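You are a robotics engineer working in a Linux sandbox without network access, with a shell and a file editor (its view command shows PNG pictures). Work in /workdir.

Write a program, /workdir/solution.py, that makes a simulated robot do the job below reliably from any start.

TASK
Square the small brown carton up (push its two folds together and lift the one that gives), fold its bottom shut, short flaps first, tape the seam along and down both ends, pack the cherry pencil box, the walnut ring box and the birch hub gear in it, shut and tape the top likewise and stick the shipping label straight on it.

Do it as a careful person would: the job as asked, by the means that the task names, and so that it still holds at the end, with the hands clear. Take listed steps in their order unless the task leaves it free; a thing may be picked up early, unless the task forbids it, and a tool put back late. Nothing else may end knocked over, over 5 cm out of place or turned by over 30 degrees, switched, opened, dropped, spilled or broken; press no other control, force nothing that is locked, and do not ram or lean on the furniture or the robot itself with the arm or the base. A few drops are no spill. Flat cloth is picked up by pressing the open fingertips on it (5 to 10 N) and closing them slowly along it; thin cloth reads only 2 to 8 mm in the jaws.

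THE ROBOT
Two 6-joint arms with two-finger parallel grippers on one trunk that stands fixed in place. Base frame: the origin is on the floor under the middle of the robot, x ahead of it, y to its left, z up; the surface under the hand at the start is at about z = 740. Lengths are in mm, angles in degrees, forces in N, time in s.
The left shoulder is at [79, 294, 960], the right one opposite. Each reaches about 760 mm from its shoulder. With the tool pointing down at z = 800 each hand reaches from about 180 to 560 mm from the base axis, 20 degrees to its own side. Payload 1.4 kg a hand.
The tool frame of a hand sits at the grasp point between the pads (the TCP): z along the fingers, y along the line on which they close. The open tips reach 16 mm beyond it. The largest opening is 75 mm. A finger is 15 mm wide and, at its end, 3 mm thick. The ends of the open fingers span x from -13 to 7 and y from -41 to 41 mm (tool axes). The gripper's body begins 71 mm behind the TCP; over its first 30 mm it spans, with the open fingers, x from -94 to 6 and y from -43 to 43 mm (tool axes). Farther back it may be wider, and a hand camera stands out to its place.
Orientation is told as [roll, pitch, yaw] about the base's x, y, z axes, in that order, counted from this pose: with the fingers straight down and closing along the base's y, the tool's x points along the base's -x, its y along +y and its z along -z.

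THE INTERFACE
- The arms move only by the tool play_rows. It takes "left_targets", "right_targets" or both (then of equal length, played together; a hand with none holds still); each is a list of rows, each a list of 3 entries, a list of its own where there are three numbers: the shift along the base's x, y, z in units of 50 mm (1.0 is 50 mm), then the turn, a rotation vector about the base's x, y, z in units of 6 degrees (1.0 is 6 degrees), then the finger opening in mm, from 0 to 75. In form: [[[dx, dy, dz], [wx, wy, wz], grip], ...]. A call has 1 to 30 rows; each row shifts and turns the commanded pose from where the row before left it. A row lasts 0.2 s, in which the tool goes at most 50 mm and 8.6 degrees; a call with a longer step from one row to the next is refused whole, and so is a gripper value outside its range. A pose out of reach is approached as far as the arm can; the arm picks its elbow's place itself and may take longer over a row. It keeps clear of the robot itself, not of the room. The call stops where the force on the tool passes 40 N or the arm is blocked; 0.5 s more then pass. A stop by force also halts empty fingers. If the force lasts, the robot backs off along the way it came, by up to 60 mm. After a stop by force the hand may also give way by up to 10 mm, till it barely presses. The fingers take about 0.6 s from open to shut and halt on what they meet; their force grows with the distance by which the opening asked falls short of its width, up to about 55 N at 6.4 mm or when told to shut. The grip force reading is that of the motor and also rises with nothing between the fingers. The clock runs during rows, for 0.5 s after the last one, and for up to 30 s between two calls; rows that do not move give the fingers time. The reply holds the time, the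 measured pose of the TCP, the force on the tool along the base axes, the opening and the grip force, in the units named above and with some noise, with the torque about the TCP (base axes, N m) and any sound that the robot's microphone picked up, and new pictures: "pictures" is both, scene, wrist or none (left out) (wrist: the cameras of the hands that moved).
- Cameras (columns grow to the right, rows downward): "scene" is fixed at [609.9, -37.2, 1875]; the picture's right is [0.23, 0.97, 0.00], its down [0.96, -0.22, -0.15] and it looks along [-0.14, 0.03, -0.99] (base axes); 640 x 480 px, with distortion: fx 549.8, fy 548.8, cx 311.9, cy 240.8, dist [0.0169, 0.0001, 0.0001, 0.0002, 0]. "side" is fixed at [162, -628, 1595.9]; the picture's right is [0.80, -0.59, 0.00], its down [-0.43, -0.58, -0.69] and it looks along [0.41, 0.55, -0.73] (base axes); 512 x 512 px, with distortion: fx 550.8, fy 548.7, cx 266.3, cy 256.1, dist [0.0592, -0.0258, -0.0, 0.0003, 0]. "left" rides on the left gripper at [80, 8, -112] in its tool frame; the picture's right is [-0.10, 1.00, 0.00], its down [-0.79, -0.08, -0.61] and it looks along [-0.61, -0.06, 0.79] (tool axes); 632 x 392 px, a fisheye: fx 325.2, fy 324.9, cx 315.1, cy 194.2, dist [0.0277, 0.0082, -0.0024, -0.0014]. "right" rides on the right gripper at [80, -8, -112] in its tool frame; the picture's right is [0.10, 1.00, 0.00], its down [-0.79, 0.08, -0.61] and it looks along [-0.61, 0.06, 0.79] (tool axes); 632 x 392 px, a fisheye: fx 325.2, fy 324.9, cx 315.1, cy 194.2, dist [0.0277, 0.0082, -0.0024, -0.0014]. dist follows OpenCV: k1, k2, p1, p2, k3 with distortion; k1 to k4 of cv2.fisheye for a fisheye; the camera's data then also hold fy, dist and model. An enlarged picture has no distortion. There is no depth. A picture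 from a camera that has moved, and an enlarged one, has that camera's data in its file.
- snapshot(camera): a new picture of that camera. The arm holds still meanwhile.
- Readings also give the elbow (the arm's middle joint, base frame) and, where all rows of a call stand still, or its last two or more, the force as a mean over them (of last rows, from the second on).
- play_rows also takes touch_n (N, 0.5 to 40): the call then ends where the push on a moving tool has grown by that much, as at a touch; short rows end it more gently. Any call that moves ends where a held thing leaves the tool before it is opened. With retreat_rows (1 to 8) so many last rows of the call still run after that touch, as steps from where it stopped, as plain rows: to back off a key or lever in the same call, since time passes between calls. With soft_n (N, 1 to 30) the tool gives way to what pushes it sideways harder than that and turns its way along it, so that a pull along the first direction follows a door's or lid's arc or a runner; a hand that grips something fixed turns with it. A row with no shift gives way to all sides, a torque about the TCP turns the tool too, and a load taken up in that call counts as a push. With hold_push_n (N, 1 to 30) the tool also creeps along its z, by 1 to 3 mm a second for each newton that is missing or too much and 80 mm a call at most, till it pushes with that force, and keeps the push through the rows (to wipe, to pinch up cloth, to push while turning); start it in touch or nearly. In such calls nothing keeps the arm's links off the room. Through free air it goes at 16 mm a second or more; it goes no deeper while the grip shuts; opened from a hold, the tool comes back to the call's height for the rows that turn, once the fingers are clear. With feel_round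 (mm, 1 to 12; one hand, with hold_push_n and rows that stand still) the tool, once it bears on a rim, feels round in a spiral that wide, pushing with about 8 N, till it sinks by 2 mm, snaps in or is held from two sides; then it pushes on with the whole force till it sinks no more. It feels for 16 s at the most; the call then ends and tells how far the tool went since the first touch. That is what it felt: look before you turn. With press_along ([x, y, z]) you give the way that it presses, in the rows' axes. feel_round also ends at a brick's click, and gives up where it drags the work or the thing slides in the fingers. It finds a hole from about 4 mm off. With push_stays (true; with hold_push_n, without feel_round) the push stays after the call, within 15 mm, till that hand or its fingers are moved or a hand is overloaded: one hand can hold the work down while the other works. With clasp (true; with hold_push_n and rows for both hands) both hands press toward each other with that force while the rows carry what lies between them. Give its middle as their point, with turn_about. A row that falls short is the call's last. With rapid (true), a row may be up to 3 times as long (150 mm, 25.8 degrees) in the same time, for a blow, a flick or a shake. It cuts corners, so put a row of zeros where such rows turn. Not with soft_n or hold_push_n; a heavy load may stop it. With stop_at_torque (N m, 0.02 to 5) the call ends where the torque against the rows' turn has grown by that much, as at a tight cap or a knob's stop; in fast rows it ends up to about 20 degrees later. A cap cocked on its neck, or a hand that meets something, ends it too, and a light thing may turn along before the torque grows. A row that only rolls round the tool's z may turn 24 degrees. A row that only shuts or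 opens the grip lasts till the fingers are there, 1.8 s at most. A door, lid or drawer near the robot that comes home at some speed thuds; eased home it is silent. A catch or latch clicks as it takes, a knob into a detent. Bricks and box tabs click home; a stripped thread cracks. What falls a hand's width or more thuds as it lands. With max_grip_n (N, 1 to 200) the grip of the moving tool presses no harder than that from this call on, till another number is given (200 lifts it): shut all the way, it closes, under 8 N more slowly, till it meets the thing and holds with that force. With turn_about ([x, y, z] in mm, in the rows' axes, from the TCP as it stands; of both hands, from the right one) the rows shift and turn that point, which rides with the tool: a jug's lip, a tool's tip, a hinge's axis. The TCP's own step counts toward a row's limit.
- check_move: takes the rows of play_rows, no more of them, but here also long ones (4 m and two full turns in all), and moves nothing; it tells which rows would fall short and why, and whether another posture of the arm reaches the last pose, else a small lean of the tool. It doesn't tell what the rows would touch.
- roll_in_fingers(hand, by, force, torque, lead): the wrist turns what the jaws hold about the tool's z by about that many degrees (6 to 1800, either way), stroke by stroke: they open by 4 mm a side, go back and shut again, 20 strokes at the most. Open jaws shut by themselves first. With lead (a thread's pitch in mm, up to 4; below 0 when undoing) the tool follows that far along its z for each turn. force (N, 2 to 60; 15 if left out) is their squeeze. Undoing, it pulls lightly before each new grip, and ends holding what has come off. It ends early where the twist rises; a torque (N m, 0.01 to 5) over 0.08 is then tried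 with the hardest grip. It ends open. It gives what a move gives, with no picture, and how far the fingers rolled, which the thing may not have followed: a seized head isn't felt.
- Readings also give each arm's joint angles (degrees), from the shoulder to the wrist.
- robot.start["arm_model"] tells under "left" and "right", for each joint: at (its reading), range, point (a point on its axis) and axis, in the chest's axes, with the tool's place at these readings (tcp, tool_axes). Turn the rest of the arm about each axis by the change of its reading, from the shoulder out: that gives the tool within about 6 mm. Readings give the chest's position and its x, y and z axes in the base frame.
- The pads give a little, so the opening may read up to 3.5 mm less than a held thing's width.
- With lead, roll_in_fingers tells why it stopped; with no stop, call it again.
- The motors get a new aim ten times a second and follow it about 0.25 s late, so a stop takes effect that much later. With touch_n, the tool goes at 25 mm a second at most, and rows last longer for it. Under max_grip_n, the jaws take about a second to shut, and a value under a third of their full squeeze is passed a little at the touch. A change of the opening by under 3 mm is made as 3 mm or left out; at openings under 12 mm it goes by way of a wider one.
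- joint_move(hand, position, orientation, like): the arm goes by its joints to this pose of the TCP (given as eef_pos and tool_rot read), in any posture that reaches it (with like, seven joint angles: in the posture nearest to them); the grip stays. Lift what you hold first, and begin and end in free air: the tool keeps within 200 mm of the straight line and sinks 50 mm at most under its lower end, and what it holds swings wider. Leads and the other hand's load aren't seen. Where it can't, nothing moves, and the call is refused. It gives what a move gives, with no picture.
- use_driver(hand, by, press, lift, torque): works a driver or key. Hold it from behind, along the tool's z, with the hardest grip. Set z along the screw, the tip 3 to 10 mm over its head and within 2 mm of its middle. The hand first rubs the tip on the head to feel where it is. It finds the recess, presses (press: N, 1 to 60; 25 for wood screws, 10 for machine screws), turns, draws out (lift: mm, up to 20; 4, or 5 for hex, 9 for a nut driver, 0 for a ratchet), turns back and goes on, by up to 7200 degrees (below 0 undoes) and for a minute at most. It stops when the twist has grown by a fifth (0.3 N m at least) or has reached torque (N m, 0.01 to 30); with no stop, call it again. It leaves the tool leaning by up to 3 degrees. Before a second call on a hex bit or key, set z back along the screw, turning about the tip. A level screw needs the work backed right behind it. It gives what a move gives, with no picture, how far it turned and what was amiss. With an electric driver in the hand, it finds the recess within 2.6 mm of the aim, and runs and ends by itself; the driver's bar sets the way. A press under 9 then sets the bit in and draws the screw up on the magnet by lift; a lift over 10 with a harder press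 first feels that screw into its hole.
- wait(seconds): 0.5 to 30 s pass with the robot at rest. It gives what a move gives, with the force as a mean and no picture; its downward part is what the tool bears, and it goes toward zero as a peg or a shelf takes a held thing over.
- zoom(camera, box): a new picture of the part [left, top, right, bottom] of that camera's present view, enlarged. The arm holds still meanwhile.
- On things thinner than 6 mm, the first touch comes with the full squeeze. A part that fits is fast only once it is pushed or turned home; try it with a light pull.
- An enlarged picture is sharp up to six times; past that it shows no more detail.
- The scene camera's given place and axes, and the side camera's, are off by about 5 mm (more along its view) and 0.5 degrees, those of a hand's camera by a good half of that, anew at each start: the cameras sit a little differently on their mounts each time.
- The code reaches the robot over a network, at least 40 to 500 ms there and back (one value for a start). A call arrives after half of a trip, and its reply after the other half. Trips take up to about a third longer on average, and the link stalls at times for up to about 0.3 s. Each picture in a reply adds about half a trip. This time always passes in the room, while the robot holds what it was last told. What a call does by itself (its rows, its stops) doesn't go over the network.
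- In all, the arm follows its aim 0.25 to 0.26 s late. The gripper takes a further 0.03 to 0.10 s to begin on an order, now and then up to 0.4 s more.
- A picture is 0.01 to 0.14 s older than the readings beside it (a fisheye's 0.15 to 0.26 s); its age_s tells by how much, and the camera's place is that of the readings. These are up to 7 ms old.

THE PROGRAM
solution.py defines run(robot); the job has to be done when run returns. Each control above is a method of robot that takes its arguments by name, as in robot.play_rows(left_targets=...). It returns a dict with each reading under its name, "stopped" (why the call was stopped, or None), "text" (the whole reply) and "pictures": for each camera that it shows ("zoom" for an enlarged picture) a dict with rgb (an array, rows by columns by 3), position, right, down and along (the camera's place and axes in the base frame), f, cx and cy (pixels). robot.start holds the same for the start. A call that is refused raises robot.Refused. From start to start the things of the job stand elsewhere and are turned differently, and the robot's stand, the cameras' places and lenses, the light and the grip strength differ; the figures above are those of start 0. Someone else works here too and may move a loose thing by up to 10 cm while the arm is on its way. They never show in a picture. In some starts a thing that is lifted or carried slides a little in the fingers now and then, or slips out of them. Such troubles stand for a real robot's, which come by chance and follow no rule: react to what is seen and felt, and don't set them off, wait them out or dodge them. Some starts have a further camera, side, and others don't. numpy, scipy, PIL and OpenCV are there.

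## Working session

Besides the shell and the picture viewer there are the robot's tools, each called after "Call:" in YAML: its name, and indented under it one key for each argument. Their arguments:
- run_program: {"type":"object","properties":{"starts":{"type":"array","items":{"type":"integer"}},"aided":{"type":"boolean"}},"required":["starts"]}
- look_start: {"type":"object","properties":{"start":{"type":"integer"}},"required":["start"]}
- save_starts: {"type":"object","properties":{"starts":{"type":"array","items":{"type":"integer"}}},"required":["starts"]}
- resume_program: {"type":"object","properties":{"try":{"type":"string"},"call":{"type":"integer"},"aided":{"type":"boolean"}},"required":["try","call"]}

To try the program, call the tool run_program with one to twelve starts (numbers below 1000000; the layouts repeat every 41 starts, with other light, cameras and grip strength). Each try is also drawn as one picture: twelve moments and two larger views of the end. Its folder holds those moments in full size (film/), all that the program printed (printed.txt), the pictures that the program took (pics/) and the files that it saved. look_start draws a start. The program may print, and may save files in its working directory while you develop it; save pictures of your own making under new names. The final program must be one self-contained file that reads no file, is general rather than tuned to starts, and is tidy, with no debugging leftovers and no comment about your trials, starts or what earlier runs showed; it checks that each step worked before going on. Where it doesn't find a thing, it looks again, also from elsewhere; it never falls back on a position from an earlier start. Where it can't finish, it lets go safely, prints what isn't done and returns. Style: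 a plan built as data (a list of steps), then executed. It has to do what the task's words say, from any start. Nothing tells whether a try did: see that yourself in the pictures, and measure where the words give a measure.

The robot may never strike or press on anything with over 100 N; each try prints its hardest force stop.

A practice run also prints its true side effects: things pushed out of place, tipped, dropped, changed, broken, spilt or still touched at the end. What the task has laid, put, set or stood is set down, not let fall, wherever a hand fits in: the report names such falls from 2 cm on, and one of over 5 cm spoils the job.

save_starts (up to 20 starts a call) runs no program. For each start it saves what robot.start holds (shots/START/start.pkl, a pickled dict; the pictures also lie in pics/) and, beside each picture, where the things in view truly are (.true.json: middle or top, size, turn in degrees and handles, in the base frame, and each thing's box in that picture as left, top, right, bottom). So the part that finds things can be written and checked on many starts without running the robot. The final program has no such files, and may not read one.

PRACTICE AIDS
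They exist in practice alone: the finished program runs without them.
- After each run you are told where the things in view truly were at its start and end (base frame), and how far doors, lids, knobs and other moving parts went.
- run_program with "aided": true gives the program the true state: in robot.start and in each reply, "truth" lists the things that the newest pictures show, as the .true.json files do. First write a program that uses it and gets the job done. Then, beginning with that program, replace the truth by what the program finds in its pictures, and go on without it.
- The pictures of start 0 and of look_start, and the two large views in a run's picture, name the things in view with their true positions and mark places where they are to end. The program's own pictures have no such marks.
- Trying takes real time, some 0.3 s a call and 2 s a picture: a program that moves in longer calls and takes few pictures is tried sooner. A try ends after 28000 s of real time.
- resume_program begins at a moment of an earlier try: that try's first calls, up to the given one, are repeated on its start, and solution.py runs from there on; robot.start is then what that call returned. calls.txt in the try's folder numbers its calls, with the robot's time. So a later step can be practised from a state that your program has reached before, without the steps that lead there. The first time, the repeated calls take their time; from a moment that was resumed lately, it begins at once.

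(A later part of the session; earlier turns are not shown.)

```bash
cd /workdir; cat src/a_geom.py src/a_solid.py src/b_rig.py
```

```text
import copy
import itertools
import time

import cv2
import numpy as np
from scipy import linalg, ndimage, optimize
from scipy.spatial.transform import Rotation

# ----------------------------------------------------------------------------- geometry

HANDS = LEFT, RIGHT = 'left', 'right'
SIDE = {LEFT: 1, RIGHT: -1}
OTHER = {LEFT: RIGHT, RIGHT: LEFT}
X, Y, Z = np.eye(3)
DOWN = np.diag([-1.0, 1.0, -1.0])
LEVEL, STILL = X + Y, np.zeros(3)
TABLE = 740.0


def vec(*x):
    return np.array(x, float)


def sin(a):
    return np.sin(np.radians(a))


def cos(a):
    return np.cos(np.radians(a))


def tan(a):
    return np.tan(np.radians(a))


def atan2(y, x):
    return np.degrees(np.arctan2(y, x))


def wrap(a, period=360):
    return (a + period / 2) % period - period / 2


def norm(v):
    return np.linalg.norm(v, axis=-1)


def unit(v):
    return np.asarray(v, float) / norm(v)[..., None]


def turn(v):
    """Rotation matrix of a rotation vector in degrees."""
    return Rotation.from_rotvec(v, degrees=True).as_matrix()


def turn_of(R):
    return Rotation.from_matrix(R).as_rotvec(degrees=True)


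def heading(yaw):
    return np.stack([cos(yaw), sin(yaw), 0 * sin(yaw)], -1)


def yaw_of(v):
    return atan2(v[1], v[0])


def aim(z, x):
    """Tool axes with the fingers along z and the camera toward x."""
    z = unit(z)
    x = unit(x - z * (x * z).sum(-1, keepdims=True))
    return np.stack([x, np.cross(z, x), z], -1)


def tool(yaw, lean=0, roll=0):
    """Fingers down, leant toward the heading yaw, then rolled about themselves."""
    return turn(yaw * Z) @ turn(-lean * Y) @ DOWN @ turn(roll * Z)


# ----------------------------------------------------------------------------- the arms

TIP = vec(-3, 0, 16)
UPPER, FORE, FORE_BEND, WRIST, HAND, OFFSET = 264.0, 252.24, 13.76, 74.0, 166.3, 44.0
LIMITS = np.array([[-148, 173], [-88, 118], [20, 175], [-88, 88], [2, 178], [-118, 118]])


def inverse(hand, p, R):
    """Joint angles for TCP poses (any leading shape); the elbow reads straight where out of reach."""
    s = SIDE[hand]
    x, z = R[..., 0], R[..., 2]
    w = p - HAND * z - OFFSET * x - vec(60, 300 * s, 960)
    az = atan2(w[..., 1], w[..., 0])
    pitch = atan2(-z[..., 2], z[..., 0] * cos(az) + z[..., 1] * sin(az))
    out = np.hypot(w[..., 0], w[..., 1]) - 20 - WRIST * cos(pitch)
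    up = w[..., 2] + WRIST * sin(pitch)
    c = (out ** 2 + up ** 2 - UPPER ** 2 - FORE ** 2) / (2 * UPPER * FORE)
    bend = np.degrees(np.arccos(np.clip(c, -1, 1)))
    q2 = atan2(out, up) - atan2(FORE * sin(bend), UPPER + FORE * cos(bend))
    q3 = bend + FORE_BEND - 50 * np.maximum(c - 1, 0)
    q5 = 90 + s * np.degrees(np.arcsin(np.clip(z[..., 1] * cos(az) - z[..., 0] * sin(az), -1, 1)))
    n = np.stack([sin(pitch) * cos(az), sin(pitch) * sin(az), cos(pitch)], -1)
    q6 = -s * atan2((x * np.cross(n, z)).sum(-1), -(x * n).sum(-1))
    return np.stack([-s * az, q2, q3, wrap(pitch - q2 - q3 + 90), q5, q6], -1)


def forward(hand, q):
    """TCP, tool axes, and a point on each joint's axis with that axis."""
    s = SIDE[hand]
    q = np.asarray(q, float)[..., None]
    q1, q2, q3, q4, q5, q6 = (q[..., k, :] for k in range(6))
    out = cos(q1) * X - s * sin(q1) * Y
    side = np.cross(Z, out)
    pitch = q2 + q3 + q4 - 90
    link, n = cos(pitch) * out - sin(pitch) * Z, sin(pitch) * out + cos(pitch) * Z
    base = vec(60, 300 * s, 960) + 0 * out
    shoulder = base + 20 * out
    elbow = shoulder + UPPER * (sin(q2) * out + cos(q2) * Z)
    wrist = elbow + FORE * (sin(q2 + q3 - FORE_BEND) * out + cos(q2 + q3 - FORE_BEND) * Z)
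    centre = wrist + WRIST * link
    z = sin(q5) * link - s * cos(q5) * side
    x = -cos(q6) * n - s * sin(q6) * np.cross(n, z)
    return (centre + HAND * z + OFFSET * x, np.stack([x, np.cross(z, x), z], -1),
            np.stack([base, shoulder, elbow, wrist, centre, centre], -2),
            np.stack([-s * Z + 0 * out, side, side, side, s * n, -s * z], -2))


def leeway(q):
    """Degrees left to the nearest joint limit."""
    return np.minimum(q - LIMITS[:, 0], LIMITS[:, 1] - q).min(-1)


def hand_balls(hand, opening):
    """Balls (x, y, z, radius) in tool axes that cover the gripper and its camera."""
    finger = [(-3, 2, 10, 6), (-8, 4, -8, 11), (-12, 7, -32, 17), (-38, 7, -45, 14),
              (-12, 9, -58, 18), (-44, 9, -60, 16), (-74, 9, -62, 13)]
    balls = [(x, s * (y + opening / 2), z, r) for x, y, z, r in finger for s in (-1, 1)]
    balls += [(x, y, -86, 17) for x in (-79, -44, -9) for y in (-28, 0, 28)]
    balls += [(-44, 0, -118, 31), (-44, 0, -145, 33), (-44, 0, -170, 42)]
    balls += [(x, 8 * SIDE[hand], -120, r) for x, r in ((10, 8), (35, 8), (58, 8), (86, 19))]
    return np.array(balls, float)


def placed(balls, p, R):
    centres = p[..., None, :] + balls[:, :3] @ np.swapaxes(R, -1, -2)
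    return np.concatenate([centres, np.broadcast_to(balls[:, 3:], centres.shape[:-1] + (1,))], -1)


def arm_balls(hand, q, opening=0):
    """Balls in the base frame that cover the hand, the wrist, the forearm and the upper arm."""
    p, R, P, _ = forward(hand, q)
    links = [(P[..., 3, :], 48), ((P[..., 3, :] + P[..., 4, :]) / 2, 48)]
    links += [(P[..., 2, :] * (1 - t) + P[..., 3, :] * t, 34) for t in (0, .25, .5, .75)]
    links += [(P[..., 2, :] * (1 - t) + P[..., 1, :] * t, 36) for t in (.2, .4)]
    links = np.stack([np.concatenate([c, np.full(c.shape[:-1] + (1,), r)], -1) for c, r in links], -2)
    return np.concatenate([placed(hand_balls(hand, opening), p, R), links], -2)


def gap_to_box(balls, low, high, origin=np.zeros(3), axes=np.eye(3)):
    p = (balls[..., :3] - origin) @ axes
    d = np.maximum(np.asarray(low) - p, p - np.asarray(high))
    return (norm(np.maximum(d, 0)) + np.minimum(d.max(-1), 0) - balls[..., 3]).min(-1)


def gap_between(a, b):
    d = norm(a[..., :, None, :3] - b[..., None, :, :3]) - a[..., :, None, 3] - b[..., None, :, 3]
    return d.min((-1, -2))


def gap_to_trunk(balls):
    gap = gap_to_box(balls, (-80, -440, 790), (163, 440, 850))
    for x, y, r in ((-45, 0, 30), (60, 300, 60), (60, -300, 60)):
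        top = np.inf if y == 0 else 965
        d = np.hypot(np.hypot(balls[..., 0] - x, balls[..., 1] - y), np.maximum(balls[..., 2] - top, 0))
        gap = np.minimum(gap, (d - r - balls[..., 3]).min(-1))
    return gap



class Block:
    """A cuboid: its middle, its size and its axes."""

    def __init__(self, c, size, axes=np.eye(3)):
        self.c, self.half, self.axes = np.asarray(c, float), np.asarray(size, float) / 2, axes

    def points(self, local):
        """Base-frame points from coordinates that run from -1 to 1."""
        return self.c + (local * self.half) @ self.axes.T

    def gap(self, balls):
        return gap_to_box(balls, -self.half, self.half, self.c, self.axes)

    def depth(self, eye, rays):
        """How far along each ray the block begins; infinite where the ray misses it."""
        with np.errstate(divide='ignore', invalid='ignore'):
            ends = (np.array([-self.half, self.half])[:, None] - (eye - self.c) @ self.axes) / (rays @ self.axes)
        near, far = ends.min(0).max(-1), ends.max(0).min(-1)
        return np.where((near < far) & (far > 0), near, np.inf)


def lying(x, y, yaw, size, foot=TABLE):
    return Block((x, y, foot + size[2] / 2), size, turn(yaw * Z))
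# ----------------------------------------------------------------------------- motion

STICTION = vec(0.33, 0.4, 0.15, 1.05, 1.0, 0.78)    # degrees by which an unloaded joint trails its command
DRAG = vec(0.1, 0.13, 0.18, 0.35, 0.2, 0.2)         # and so many more for each N m on it
SAG = vec(0, 0, -0.27, 0, 0, 0)
STIFFNESS = vec(80, 80, 80, 10, 10, 10)             # N m per radian
FLEX = vec(0.1, 0.03, 0.06, 0.35, 0.2, 0.2)         # degrees per N m that the motors do not read
RATES = vec(1.6, 1.3, 1.0, 0.9, 0.9, 0.6)           # how much of the tool's speed each joint takes up


class Fault(Exception):
    """A step did not work out."""


class At:
    """A waypoint: the arm's working point at p, tool axes R, the opening, and the force and moment to exert."""

    def __init__(self, p=None, R=None, grip=None, push=None, twist=(0, 0, 0)):
        self.p, self.R, self.grip = p, R, grip
        self.push = push if push is None or len(push) == 6 else np.r_[push, twist]

    def after(self, last):
        return At(*(old if new is None else new for new, old in
                    zip((self.p, self.R, self.grip, self.push), (last.p, last.R, last.grip, last.push))))

    def toward(self, end, t):
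        return At(self.p + t * (end.p - self.p), turn(t * turn_of(end.R @ self.R.T)) @ self.R,
                  end.grip, self.push + t * (end.push - self.push))


class Arm:
    """One arm: what it reads, where it truly is, and the command that gets its soft joints to a waypoint.

    Its error holds joint offsets, passing joint offsets, a shift of its foot, a shift of its hand
    and a turn of its camera; the pictures tell what they are."""

    DOUBT = np.r_[0.6, 0.7, 0.7, 2.8, 1.8, 1.8, [0.12] * 3, [0.25] * 3, [3] * 6, [0.25] * 3]

    def __init__(self, name, reply):
        self.name, self.point, self.load, self.cargo = name, TIP, None, None
        self.error = np.zeros(21)
        self.read(reply)
        self.grip = min(75.0, self.width)
        self.resync()

    def doubt(self):
        """The error's covariance before any picture: joint offsets hardly show at a hand that points down."""
        tcp, _, origins, axes = forward(self.name, inverse(self.name, vec(400, 280 * SIDE[self.name], 800), DOWN))
        root = np.diag(self.DOUBT)
        root[12:15, :6] = -0.85 * np.radians(np.cross(axes, tcp - origins)).T * self.DOUBT[:6]
        return root @ root.T

    def read(self, reply):
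        R = Rotation.from_euler('xyz', reply[self.name + '_tool_rot'], degrees=True).as_matrix() @ DOWN
        self.reading = np.array(reply[self.name + '_eef_pos'], float), R
        self.width = reply[self.name + '_width']
        self.force = np.array(reply[self.name + '_contact_force'], float)

    def resync(self):
        self.sent, self.lag, self.trim = self.reading, np.zeros(6), np.zeros(6)
        self.give = FLEX * self.torques(inverse(self.name, *self.reading), np.zeros(6))[0]
        self.q, self.push = self.angles(), np.zeros(6)

    def angles(self, error=None):
        error = self.error if error is None else error
        return inverse(self.name, *self.reading) + error[:6] + error[6:12] + self.give

    def pose(self, q=None, error=None):
        """The true TCP and tool axes, as the arm stands or at other joint angles."""
        error = self.error if error is None else error
        tcp, R = forward(self.name, self.angles(error) if q is None else q)[:2]
        return tcp + error[12:15] + R @ error[15:18], R

    def at(self, q, push=(0, 0, 0)):
        tcp, R = self.pose(q)
        return At(tcp + R @ self.point, R, self.grip, push)

    @property
    def now(self):
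        return self.at(self.angles(), self.push)

    @property
    def goal(self):
        return self.at(self.q, self.push)

    def joints(self, at):
        return inverse(self.name, at.p - at.R @ (self.point + self.error[15:18]) - self.error[12:15], at.R)

    def leeway(self, at):
        return leeway(self.joints(at) - self.error[:6])

    def balls(self):
        balls = arm_balls(self.name, self.q, self.grip)
        return balls if self.cargo is None else np.vstack([balls, placed(self.cargo, *self.pose(self.q))])

    def torques(self, q, push):
        """What the arm's own weight puts on each joint, and what each exerts for the load and the push."""
        tcp, R, origins, axes = forward(self.name, q)

        def moment(force, p):
            return np.cross(axes, p - origins) @ force / 1000

        own = moment(-8 * Z, tcp + R @ vec(-35, 0, -105))
        own += sum(moment(-weight * Z, origins[k]) * (np.arange(6) < k) for k, weight in ((2, 12), (3, 7), (4, 4)))
        exerted = moment(push[:3], tcp + R @ self.point) + axes @ push[3:]
        if self.load:
            exerted += moment(self.load[0] * Z, tcp + R @ self.load[1])
        return own, exerted

    def command(self, at):
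        """The pose to command so that the arm arrives at this waypoint and exerts its push."""
        q = self.joints(at)
        own, exerted = self.torques(q, at.push)
        friction = STICTION + DRAG * np.abs(own - exerted)
        self.lag, self.give = np.clip(self.lag + 8 * (q - self.q), -friction, friction), FLEX * (own - exerted)
        self.q, self.grip, self.push = q, at.grip, at.push
        q = q - self.error[:6] - self.error[6:12] - self.give + self.lag + self.trim + SAG + np.degrees(exerted / STIFFNESS)
        return forward(self.name, np.clip(q, LIMITS[:, 0], LIMITS[:, 1]))[:2]

    def believe(self, error):
        self.q = self.q + (error - self.error)[:12].reshape(2, 6).sum(0)
        self.error = error


class Rig:
    """Both arms and the cameras."""

    def __init__(self, robot):
        self.robot, self.reply, self.rested = robot, robot.start, True
        self.arms = {hand: Arm(hand, robot.start) for hand in HANDS}
        self.left, self.right = self.arms[LEFT], self.arms[RIGHT]

    def call(self, control, **arguments):
        try:
            self.reply = getattr(self.robot, control)(**arguments)
        except self.robot.Refused as refusal:
            raise Fault(f'{control} was refused: {refusal}')
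        for arm in self.arms.values():
            if arm.name + '_eef_pos' in self.reply:
                arm.read(self.reply)
        return self.reply

    def rest(self):
        """Lets the arms creep to a stop."""
        if not self.rested:
            self.call('wait', seconds=0.7)
        self.rested = True

    def move(self, speed=30, spin=6, rows=1, pictures='none', **arguments):
        """Straight moves through waypoints, given by hand name; two hands keep step leg by leg."""
        legs = {hand: arguments.pop(hand) for hand in HANDS if hand in arguments}
        legs = {hand: leg if isinstance(leg, list) else [leg] for hand, leg in legs.items()}
        last = {hand: self.arms[hand].goal for hand in legs}
        paths = {hand: [] for hand in legs}
        for k in range(max(map(len, legs.values()))):
            ends = {hand: (leg[k] if k < len(leg) else At()).after(last[hand]) for hand, leg in legs.items()}
            n = int(np.ceil(max(max(rows, norm(ends[hand].p - last[hand].p) / speed,
                                    norm(turn_of(ends[hand].R @ last[hand].R.T)) / spin) for hand in legs)))
            for hand in legs:
                paths[hand] += [last[hand].toward(ends[hand], (i + 1) / n) for i in range(n)]
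            last = ends
        return self.play(paths, pictures, **arguments)

    def play(self, paths, pictures='none', **arguments):
        """Plays one waypoint a row. A stop by force is a fault unless a touch was asked for."""
        for hand, path in paths.items():
            if min(map(self.arms[hand].leeway, path)) < -3:
                raise Fault(f'the {hand} arm cannot reach there')
        targets = {hand: [] for hand in paths}
        for hand in paths:
            self.arms[hand].q = self.arms[hand].angles()
        for points in zip(*paths.values()):
            steps = {}
            for hand, at in zip(paths, points):
                arm = self.arms[hand]
                (p0, R0), arm.sent = arm.sent, arm.command(at)
                steps[hand] = arm.sent[0] - p0, turn_of(arm.sent[1] @ R0.T)
            n = int(max(max(norm(shift) / 49, norm(w) / 8.5) for shift, w in steps.values())) + 1
            for hand, (shift, w) in steps.items():
                targets[hand] += [[(shift / 50 / n).tolist(), (w / 6 / n).tolist(), float(self.arms[hand].grip)]] * n
        count, self.rested = len(next(iter(targets.values()))), False
        for k in range(0, count, 30):
            reply = self.call('play_rows', pictures=pictures if k + 30 >= count else 'none', **arguments,
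                              **{hand + '_targets': rows[k:k + 30] for hand, rows in targets.items()})
            if reply['stopped'] or 'out of reach' in reply['text']:
                for hand in paths:
                    self.arms[hand].resync()
                if 'touch_n' not in arguments:
                    raise Fault(f"the move was cut short: {reply['stopped'] or 'out of reach'}")
                break
        return reply

    def settle(self, *hands, within=2.0):
        """Works off what friction and sag have left of the last move, for hands that touch nothing."""
        for _ in range(3):
            self.rest()
            off = [self.arms[hand] for hand in hands if norm(self.arms[hand].now.p - self.arms[hand].goal.p) > within]
            for arm in off:
                short = arm.q - arm.angles()
                arm.trim = np.clip(arm.trim + np.where(short * arm.lag > 0, short, 0), -5, 5)
            if off:
                self.move(**{arm.name: At() for arm in off})

    def glide(self, spin=8, **corners):
        """Moves by the joints, through the given joint angles."""
        paths = {}
        for hand, (qs, grip) in corners.items():
            arm = self.arms[hand]
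            paths[hand] = [At(grip=grip).after(arm.at(q)) for q in joint_path([arm.q, *qs], spin)]
        n = max(map(len, paths.values()))
        return self.play({hand: path + path[-1:] * (n - len(path)) for hand, path in paths.items()})

    def gap(self, hand, q, opening, blocks):
        """How far the arm, and what it carries, is from everything else at these joint angles."""
        arm = self.arms[hand]
        balls = arm_balls(hand, q, opening)
        if arm.cargo is not None:
            balls = np.concatenate([balls, placed(arm.cargo, *forward(hand, q)[:2])], -2)
        joints = forward(hand, q)[2]
        ahead = ((joints[..., 4, :] - joints[..., 0, :]) * unit(joints[..., 1, :] - joints[..., 0, :])).sum(-1)
        gaps = [(balls[..., 2] - balls[..., 3]).min(-1) - TABLE, gap_to_trunk(balls), ahead - 60,
                gap_between(balls, self.arms[OTHER[hand]].balls())] + [block.gap(balls) for block in blocks]
        return np.min(gaps, 0)

    def route(self, hand, end, opening, blocks, margin=30):
        """Joint angles to pass through, so as to reach the end with room to spare."""
        start = self.arms[hand].q
        ends = self.gap(hand, np.array([start, end]), opening, blocks)
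        random = np.random.default_rng(0)
        routes = [[start, end]]
        for wide in np.linspace(0.15, 1, 400):
            hub = (start + end) / 2 + wide * (random.normal(size=6) * (25, 20, 25, 30, 25, 30) + (-10, -25, -20, 15, 0, 0))
            a, b = random.uniform(0.4, 1, 2)
            vias = [q + t * (hub - (start + end) / 2) + t * random.uniform() * ((start + end) / 2 - q)
                    for q, t in ((start, a), (end, b))]
            routes.append([start, *np.clip(vias, LIMITS[:, 0] + 8, LIMITS[:, 1] - 8), end])
        best, spare = None, -np.inf
        for route in sorted(routes, key=lambda r: np.abs(np.diff(r, axis=0) * RATES).max(1).sum()):
            q = joint_path(route, 5)
            need = np.minimum(margin, np.minimum(ends[0] + 0.5 * np.abs((q - start) * RATES).max(1),
                                                 ends[1] + 0.5 * np.abs((q - end) * RATES).max(1)) - 3)
            left = (self.gap(hand, q, opening, blocks) - need).min()
            if left > spare:
                best, spare = route[1:], left
            if left >= 0:
                break
        if spare < -margin / 2:
            raise Fault(f'the {hand} arm finds no free way')
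        return best

    def travel(self, hand, to, blocks=(), spin=8):
        """Through free air to a waypoint, or to joint angles."""
        arm = self.arms[hand]
        end, grip = (arm.joints(to), arm.grip if to.grip is None else to.grip) if isinstance(to, At) else (to, arm.grip)
        self.eyes.forget(hand)
        arm.trim = np.zeros(6)
        return self.glide(spin, **{hand: (self.route(hand, end, max(grip, arm.grip), blocks), grip)})


def joint_path(corners, step):
    return np.vstack([np.linspace(a, b, int(np.abs((b - a) * RATES).max() / step) + 2)[1:]
                      for a, b in zip(corners, corners[1:])])
```

```bash
cd /workdir; cat src/c_view.py src/d_box.py src/e_job.py
```

```text
# ----------------------------------------------------------------------------- pictures

class View:
    """A picture and its camera."""

    def __init__(self, picture):
        self.rgb = np.asarray(picture['rgb'], np.float32)
        self.eye = np.array(picture['position'], float)
        self.axes = np.c_[picture['right'], picture['down'], picture['along']]
        self.f, self.centre = vec(picture['f'], picture.get('fy', picture['f'])), vec(picture['cx'], picture['cy'])
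        self.fisheye = picture.get('model') == 'fisheye'
        self.dist = np.array(picture.get('dist', np.zeros(5)), float)
        self.size = vec(*self.rgb.shape[1::-1])
        self.hidden = np.zeros(self.rgb.shape[:2], np.uint8)
        self.images = {}

    def image(self, kind):
        if kind not in self.images:
            self.images[kind] = kind(self.rgb)
        return self.images[kind]

    def moved(self, shift, spin):
        view = copy.copy(self)
        view.eye, view.axes = self.eye + shift, turn(spin) @ self.axes
        return view

    def bend(self, r):
        k = self.dist
        if self.fisheye:
            r = np.arctan(r)
            return r * (1 + r ** 2 * (k[0] + r ** 2 * (k[1] + r ** 2 * (k[2] + r ** 2 * k[3]))))
        return r * (1 + r ** 2 * k[0] + np.minimum(r, 1) ** 4 * k[1])

    def project(self, points):
        p = (points - self.eye) @ self.axes
        flat = p[..., :2] / np.maximum(p[..., 2:], 1e-3)
        r = norm(flat)[..., None] + 1e-9
        return self.centre + self.f * flat * self.bend(r) / r

    def rays(self, pixels):
        bent = (pixels - self.centre) / self.f
        table = tan(np.linspace(0, 80, 400))
        r = norm(bent)[..., None] + 1e-9
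        flat = bent * np.interp(r, self.bend(table), table) / r
        return unit(np.concatenate([flat, np.ones_like(r)], -1)) @ self.axes.T

    def on_level(self, pixels, z):
        rays = self.rays(pixels)
        return self.eye + rays * (z - self.eye[2]) / rays[..., 2:]

    def hide(self, points):
        """Marks the part of the picture that these points span as hidden by the robot."""
        if ((points - self.eye) @ self.axes[:, 2] > 5).all():
            hull = cv2.convexHull(np.clip(self.project(points), -5000, 5000).astype(np.int32))
            cv2.fillConvexPoly(self.hidden, hull, 1)
            cv2.polylines(self.hidden, [hull], True, 1, 7)

    def hide_balls(self, balls):
        ring = np.array([heading(a) for a in range(0, 360, 30)]) @ self.axes.T
        for ball in balls:
            self.hide(ball[:3] + ball[3] * ring)

    def shows(self, pixels, border=4):
        inside = ((pixels > border) & (pixels < self.size - border)).all(-1)
        return inside & (sample(self.hidden, pixels) == 0)


def gripper_hulls(opening):
    """Corner points of both fingers and of the gripper's body, in tool axes."""
    finger = np.array([(x, y + opening / 2, z) for z, xs, ys in ((16, (-10, 4), (0, 3)), (-15, (-22, 5), (0, 13)),
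                                                                 (-55, (-60, 7), (0, 28)), (-71, (-60, 7), (0, 28)))
                       for x in xs for y in ys])
    body = np.array([(x, y, z) for x in (-60, 8) for y in (-46, -15, 15, 46) for z in (-66, -110)], float)
    return finger, finger * (1, -1, 1), body


def sample(image, pixels):
    flat = pixels.reshape(-1, 2)
    values = ndimage.map_coordinates(image, flat.T[::-1], order=1, mode='nearest')
    return values.reshape(pixels.shape[:-1])


def warmth(rgb):
    """How brown each pixel is: about 0 for the grey table and the robot, 1 for card and wood."""
    rgb = cv2.GaussianBlur(rgb, (0, 0), 0.7)
    tint = (rgb[..., 0] - rgb[..., 2]) / (rgb.sum(-1) + 25)
    grey = np.percentile(tint[rgb.sum(-1) > 120], 15)
    return np.clip((tint - grey - 0.03) / 0.16, 0, 1)


def outline(view, blocks, others=(), step=7):
    """Points on the blocks' outline against the background: block, local place, pixel, outward direction."""
    which, local, pixels, outward = [], [], [], []
    for i, block in enumerate(blocks):
        eye = (view.eye - block.c) @ block.axes / block.half
        for k, a, b in itertools.product(range(3), (-1, 1), (-1, 1)):
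            if (a * eye[k - 1] > 1) == (b * eye[k - 2] > 1):
                continue
            n = int(min(2 * block.half[k] * view.f[0] / norm(view.eye - block.c) / step, 30))
            if n == 0:
                continue
            edge = np.roll(np.c_[np.linspace(-1, 1, n + 2)[1:-1], np.full(n, b), np.full(n, a)], k, 1)
            px = view.project(block.points(edge))
            across = unit(view.project(block.points(edge) + block.axes[:, k]) - px + 1e-12) @ [[0, 1], [-1, 0]]
            inner = view.project(block.points(edge * np.roll([1, 0.99, 0.99], k)))
            across *= np.sign(((px - inner) * across).sum(-1, keepdims=True))
            which, local, pixels, outward = which + [i] * n, local + [edge], pixels + [px], outward + [across]
    if not which:
        return np.zeros(0, int), np.zeros((0, 3)), np.zeros((0, 2)), np.zeros((0, 2))
    which, local, pixels, outward = np.array(which), np.vstack(local), np.vstack(pixels), np.vstack(outward)
    free = view.shows(pixels)
    for reach in (1.5, 4):
        rays = view.rays(pixels + reach * outward)
        for block in (*blocks, *others):
            free &= np.isinf(block.depth(view.eye, rays))
    return which[free], local[free], pixels[free], outward[free]


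def located(blocks, which, local):
    c, half, axes = (np.array([getattr(b, name) for b in blocks])[which] for name in ('c', 'half', 'axes'))
    return c + (axes @ (local * half)[..., None])[..., 0]


def edges_near(image, pixels, outward, reach):
    """For each point, how far outward the image steps down most within its reach, and by how much."""
    steps = np.arange(-1, 1.001, 0.5 / (reach.max(initial=0) + 4)) * (reach.max(initial=0) + 4)
    profile = sample(image, pixels[:, None] + steps[:, None] * outward[:, None])
    drop = ndimage.correlate1d(profile, np.r_[1, 2, 3, 3, 3, 2, 0, -2, -3, -3, -3, -2, -1] / 14, mode='nearest')
    far = np.abs(steps) / (reach[:, None] + 3)
    best = np.clip(np.where(far < 1, drop * (1 - 0.4 * far ** 2), -1).argmax(1), 1, len(steps) - 2)
    before, peak, after = (drop[np.arange(len(best)), best + k] for k in (-1, 0, 1))
    return steps[best] + 0.5 * np.clip((after - before) / (4 * peak - 2 * before - 2 * after + 1e-6), -1, 1), peak


def search(view, model, guesses, reach, kind=warmth, others=(), step=8):
    """The best of the guesses, each shifted over the table (its first two numbers), and how well it does."""
    line = np.arange(-(reach // step), reach // step + 1) * step
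    shifts = np.array([(x, y, 0) for x in line for y in line], float)
    bare, best = copy.copy(view), (-1, guesses[0])
    bare.hidden = np.zeros_like(view.hidden)
    for guess in guesses:
        blocks = model(guess)
        which, local, _, outward = outline(bare, blocks, others, step=12)
        points, across = located(blocks, which, local) + shifts[:, None], 0.8 * step * outward @ view.axes[:, :2].T
        inner, outer = view.project(points - across), view.project(points + across)
        shown = view.shows(inner) & view.shows(outer)
        drop = sample(view.image(kind), inner) - sample(view.image(kind), outer)
        score = (np.where(shown, drop, 0.3).sum(1) / (len(which) + 5))
        if score.max() > best[0]:
            best = score.max(), np.r_[guess[:2] + shifts[score.argmax(), :2], guess[2:]]
    return best[::-1]


def fit(views, model, guess, spread, sway, kind=warmth, others=()):
    """Moves a model's outline onto the edges in the views, whose cameras may move as sway allows.

    The unknowns are counted in standard deviations. Returns them, their covariance, and for each view
    how many points of the outline it shows and how many of those lie on an edge."""
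    n = len(guess)

    def scene(s):
        moves = (sway @ s[n:]).reshape(-1, 6)
        return model(guess + spread * s[:n]), [view.moved(move[:3], move[3:]) for view, move in zip(views, moves)]

    def shifts(s):
        blocks, moved = scene(s)
        return np.concatenate([((view.project(located(blocks, *m[:2])) - m[2]) * m[3]).sum(-1)
                               for view, m in zip(moved, marks)])

    s = np.zeros(n + sway.shape[1])
    for wide in (1.5, 1, 0.5, 0.25, 0.1, 0):
        blocks, moved = scene(s)
        marks = [outline(view, blocks, others) for view in moved]
        cuts = np.cumsum([len(m[0]) for m in marks])[:-1]
        J = np.stack([shifts(s + d) / 0.01 for d in 0.01 * np.eye(len(s))], -1)
        blur = np.hypot(0.7, 0.7 * np.concatenate([view.f[0] / norm(located(blocks, *m[:2]) - view.eye)
                                                   for view, m in zip(moved, marks)]))
        reach = np.clip(wide * norm(J), 2 * blur, 40)
        found = [edges_near(view.image(kind), m[2], m[3], r) for view, m, r in zip(views, marks, np.split(reach, cuts))]
        offset, strength = (np.concatenate(f) for f in zip(*found))
        step = np.zeros(len(s))
        for scale in np.geomspace(reach, np.maximum(1.5 * blur, reach / 4), 6):
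            weight = np.clip(2.5 * strength - 0.4, 0, 1) / (1 + ((J @ step - offset) / scale) ** 2) ** 2 / (5 * blur ** 2)
            H = J.T @ (weight[:, None] * J) + np.eye(len(s))
            step = np.linalg.solve(H, J.T @ (weight * offset) - s)
        s = s + step
    on_edge = np.split((strength > 0.25) & (np.abs(J @ step - offset) < 2.2 * blur), cuts)
    return s, np.linalg.inv(H), np.array([(len(e), e.sum()) for e in on_edge])


class Eyes:
    """Takes pictures, finds things in them, and learns on the way how the cameras and the arms are off."""

    PART = {'scene': slice(0, 6), LEFT: slice(6, 27), RIGHT: slice(27, 48)}

    def __init__(self, rig):
        self.rig, self.scene_error = rig, np.zeros(6)
        self.doubt = linalg.block_diag(np.diag(vec(4, 4, 7, 0.4, 0.4, 0.4) ** 2), rig.left.doubt(), rig.right.doubt())
        self.scene = View(rig.robot.start['pictures']['scene'])

    @property
    def error(self):
        return np.r_[self.scene_error, self.rig.left.error, self.rig.right.error]

    def forget(self, hand):
        """The passing joint offsets do not outlast a long move."""
        passing = self.PART[hand].start + np.arange(6, 12)
        self.doubt[passing], self.doubt[:, passing] = 0, 0
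        self.doubt[passing, passing] = Arm.DOUBT[6:12] ** 2
        self.rig.arms[hand].believe(self.rig.arms[hand].error * (np.arange(21) // 6 != 1))

    def look(self, camera='scene', around=None, size=None):
        """A new view; that of the scene camera may be enlarged to show so many millimetres around a point."""
        self.rig.rest()
        if around is None:
            view = View(self.rig.call('snapshot', camera=camera)['pictures'][camera])
        else:
            whole = self.scene
            half = min(size / 2 * whole.f[0] / norm(around - whole.eye), whole.size[1] / 2) * whole.size / whole.size[1]
            middle = np.clip(whole.project(around), half, whole.size - half)
            box = [int(v) for v in (*(middle - half), *(middle + half))]
            view = View(self.rig.call('zoom', camera=camera, box=box)['pictures']['zoom'])

        def placement(error):
            if camera == 'scene':
                return view.eye + error[:3], turn(error[3:6]) @ view.axes
            arm, error = self.rig.arms[camera], error[self.PART[camera]]
            (tcp, R), (read_tcp, read_R) = arm.pose(error=error), arm.reading
            return tcp + R @ read_R.T @ (view.eye - read_tcp), R @ turn(error[18:]) @ read_R.T @ view.axes

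        eye, axes = placement(self.error)
        nudged = [placement(self.error + d) for d in 0.01 * np.eye(48)]
        view.response = np.array([np.r_[e - eye, turn_of(a @ axes.T)] for e, a in nudged]).T / 0.01
        view.eye, view.axes, view.error = eye, axes, self.error
        for hand, arm in self.rig.arms.items():
            tcp, R = arm.pose()
            if hand == camera:
                for hull in gripper_hulls(arm.width):
                    view.hide(tcp + hull @ R.T)
            else:
                view.hide_balls(arm_balls(hand, arm.angles(), arm.width) + (0, 0, 0, 4))
            if arm.cargo is not None:
                view.hide_balls(placed(arm.cargo, tcp, R))
        return view

    def updated(self, view):
        move = view.response @ (self.error - view.error)
        return view.moved(move[:3], move[3:])

    def locate(self, views, model, guesses, spread, least=0.55, **options):
        """The model's numbers that fit the views best, or None where they do not show it."""
        spread, n = np.array(spread, float), len(spread)
        root = np.linalg.cholesky(self.doubt + 1e-9 * np.eye(48))
        U, S, Vt = np.linalg.svd(np.vstack([view.response for view in views]) @ root, full_matrices=False)
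        views = [self.updated(view) for view in views]
        fits = [(guess, *fit(views, model, guess, spread, U * S, **options)) for guess in np.array(guesses, float)]
        guess, s, covariance, counts = max(fits, key=lambda f: f[3].sum(0) @ (-0.5, 1) - f[1] @ f[1] / 2)
        shown, on_edge = counts.T
        self.last = s, covariance, counts
        if on_edge.sum() < max(12, least * shown.sum()):
            return None
        if (on_edge >= (least - 0.1) * shown - 5).all() and norm(s[n:]) < 3 + len(s[n:]) ** 0.5:
            basis = root @ Vt.T
            self.learn(basis @ s[n:], basis @ (np.eye(len(S)) - covariance[n:, n:]) @ basis.T)
        return guess + spread * s[:n]

    def learn(self, change, gain):
        error = self.error + change
        self.scene_error, self.doubt = error[:6], self.doubt - gain
        for hand, arm in self.rig.arms.items():
            arm.believe(error[self.PART[hand]])

    def touched(self, hand, level, point=TIP, doubt=1.2):
        """Learns from a touch that this point of the tool is at this height."""
        def height(error):
            tcp, R = self.rig.arms[hand].pose(error=error[self.PART[hand]])
            return (tcp + R @ point)[2]

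        self.rig.rest()
        miss = level - height(self.error)
        slope = np.array([height(self.error + d) - height(self.error) for d in 0.01 * np.eye(48)]) / 0.01
        along, variance = self.doubt @ slope, slope @ self.doubt @ slope + doubt ** 2
        if abs(miss) < 4 * variance ** 0.5 + 3:
            self.learn(along * miss / variance, np.outer(along, along) / variance)
        return miss

    def vantage(self, hand, target, blocks, sights=(), distance=(290, 430), height=(35, 85)):
        """Joint angles near the present ones from which the hand's camera sees the target from a new side."""
        random, n = np.random.default_rng(len(sights)), 6000
        rise = random.uniform(*height, (n, 1))
        sight = cos(rise) * heading(random.uniform(-180, 180, n)) - sin(rise) * Z
        R = aim(sight, random.normal(size=(n, 3))) @ turn(24 * Y)
        q = inverse(hand, target - random.uniform(*distance, (n, 1)) * sight - R @ vec(80, 8 * SIDE[hand], -112), R)
        cost = np.abs((q - self.rig.arms[hand].q) * RATES).max(1) + np.where(leeway(q) < 8, np.inf, 0)
        for other in sights:
            cost += 4 * np.maximum(35 - np.degrees(np.arccos(np.clip(sight @ other, -1, 1))), 0)
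        best = np.argsort(cost)[:min(300, np.isfinite(cost).sum())]
        free = best[self.rig.gap(hand, q[best], 75, blocks) > 40]
        if not len(free):
            raise Fault(f'the {hand} hand finds no place to look from')
        return q[free[0]], sight[free[0]]

# ----------------------------------------------------------------------------- the carton

LENGTH, WIDTH, HEIGHT, FLAP, BOARD = 220.0, 150.0, 101.0, 76.0, 3.0
STEP = 4.0                                              # the short flaps hinge so far below the long ones
LYING, ON_FLAPS, UPRIGHT = 'lying', 'on its flaps', 'upright'
NEAR, FAR = 'near', 'far'
NUMBERS = 'x', 'y', 'yaw', 'shear', LEFT, RIGHT, NEAR, FAR


class Box:
    """The carton: its place, its heading from the left end to the right, the angle at its near left
    corner, and how far each flap on the rim is folded. Lying, its rim faces the robot."""

    def __init__(self, numbers, stance):
        self.numbers, self.stance = np.array(numbers, float), stance
        x, y, self.yaw, self.shear = self.numbers[:4]
        self.u, self.w, self.up = heading(self.yaw), heading(self.yaw + 90), Z
        if stance == LYING:
            self.w, self.up = Z, -self.w
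            self.middle = vec(x, y, TABLE + BOARD + WIDTH / 2 * sin(self.shear))
        else:
            self.middle = vec(x, y, TABLE + HEIGHT / 2 + (FLAP if stance == ON_FLAPS else BOARD))
        self.s = cos(self.shear) * self.u + sin(self.shear) * self.w

    def __getitem__(self, name):
        return self.numbers[NUMBERS.index(name)]

    def but(self, stance=None, **changes):
        return Box([changes.get(name, self[name]) for name in NUMBERS], stance or self.stance)

    def at(self, along=0, across=0, up=0):
        """A point measured from the middle of the rim."""
        return self.middle + along * self.u + across * self.w + (up + HEIGHT / 2) * self.up

    def crease(self, flap):
        """The middle of a flap's crease, the direction of the crease, and the way inward."""
        sign = 1 if flap in (LEFT, NEAR) else -1
        if flap in HANDS:
            inward = sign * np.cross(self.s, self.up)
            return self.at(-sign * LENGTH / 2, 0, -STEP) - BOARD / 2 * inward, self.s, inward
        return self.at() - sign * (WIDTH * self.s + BOARD * self.w) / 2, self.u, sign * self.w

    def plates(self):
        plates, lower = [], 0 if self.stance == UPRIGHT else FLAP
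        for flap in NUMBERS[4:]:
            hinge, along, inward = self.crease(flap)
            length, height = (WIDTH, HEIGHT - 2 * STEP) if flap in HANDS else (LENGTH, HEIGHT)
            folded = cos(self[flap]) * self.up + sin(self[flap]) * inward
            for way, size in ((-self.up, (length + 2, BOARD, height + lower)), (folded, (length - 2, BOARD, FLAP))):
                plates.append(Block(hinge + size[2] / 2 * way, size, np.c_[along, np.cross(way, along), way]))
        return plates

    def bulk(self):
        """One block round it all."""
        axes = np.c_[self.u, self.w, self.up]
        corners = np.array(list(itertools.product((-1, 1), repeat=3)))
        points = np.vstack([plate.points(corners) for plate in self.plates()]) @ axes
        return Block(axes @ (points.max(0) + points.min(0)) / 2, np.ptp(points, axis=0), axes)


def flat_box(x, y, yaw):
    return Box((x, y, yaw, 2, 0, 0, 0, 0), LYING)

# ----------------------------------------------------------------------------- the workplace

PARKED = vec(-10, -25, 110, 55, 90, 0)
WORK_YAW = -49.0                                        # the carton's heading at which both arms reach all they must


def together(*poses):
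    """Waypoints by hand, from a row of poses of both hands."""
    return {hand: [pose[hand] for pose in poses] for hand in poses[0]}


def backed(at, by, grip=None):
    """The same pose, drawn back along the fingers."""
    return At(at.p - by * at.R[:, 2], at.R, at.grip if grip is None else grip, STILL)


def raised(at, by, grip=None):
    return At(at.p + by * Z, at.R, at.grip if grip is None else grip, STILL)


class Job:
    """The robot and what it knows of the things on the table."""

    def __init__(self, rig):
        self.rig, self.eyes, self.arms = rig, rig.eyes, rig.arms
        self.move, self.left, self.right = rig.move, rig.left, rig.right
        self.box, self.spot, self.things = None, None, {}

    def blocks(self, *without):
        things = {**self.things, 'carton': self.box.plates() if self.box else []}
        return [block for name, blocks in things.items() if name not in without for block in blocks]

    def go(self, without=(), **goals):
        for hand, goal in goals.items():
            self.rig.travel(hand, goal, self.blocks(*without))

    def park(self, *hands):
        self.go(**{hand: PARKED for hand in hands if norm(self.arms[hand].q - PARKED) > 10})

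    def look_from_elsewhere(self, hand, target, sights, **options):
        q, sight = self.eyes.vantage(hand, target, self.blocks(), sights, **options)
        self.go(**{hand: q})
        sights.append(sight)
        return self.eyes.look(hand)

    def fit_box(self, views, **spread):
        """Fits the carton's outline; the numbers named may be about so far from what is believed."""
        loose = dict.fromkeys(NUMBERS[4:], 1.5) if self.box.shear > 5 else {}
        spread = {'x': 12, 'y': 12, 'yaw': 5, **loose, **spread}

        def model(numbers):
            return self.box.but(**dict(zip(spread, numbers))).plates()

        guess = np.array([self.box[name] for name in spread])
        turned = [guess + a * (np.arange(len(guess)) == 2) for a in (0, -8, 8, -16, 16, -26, 26)]
        guesses = [guess] + [search(self.eyes.updated(view), model, turned, 120)[0] for view in views[:2]]
        found = self.eyes.locate(views, model, guesses, list(spread.values()))
        if found is not None:
            self.box = self.box.but(**dict(zip(spread, found)))
        return found is not None

    def find_box(self, *hands, free=(), **spread):
        """Finds the carton anew from above and from these hands; the free ones may move for a better look."""
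        views = [self.eyes.look(around=self.box.middle, size=520)] + [self.eyes.look(hand) for hand in hands]
        sights = []
        for hand in (*free, *free, None):
            if self.fit_box(views, **spread):
                return self.box
            if hand:
                views = [views[0], self.look_from_elsewhere(hand, self.box.middle, sights)]
        raise Fault('the carton is not to be seen')

    def study_box(self, hands=HANDS, looks=2, **spread):
        """Looks at the carton from several sides, which also tells where the hands truly are."""
        views, sights = [self.eyes.look(around=self.box.middle, size=520)], []
        for hand in hands:
            for _ in range(looks):
                views.append(self.look_from_elsewhere(hand, self.box.middle, sights))
            self.park(hand)
        if not self.fit_box(views, **spread):
            self.find_box(free=hands, **spread)
        return self.box
```

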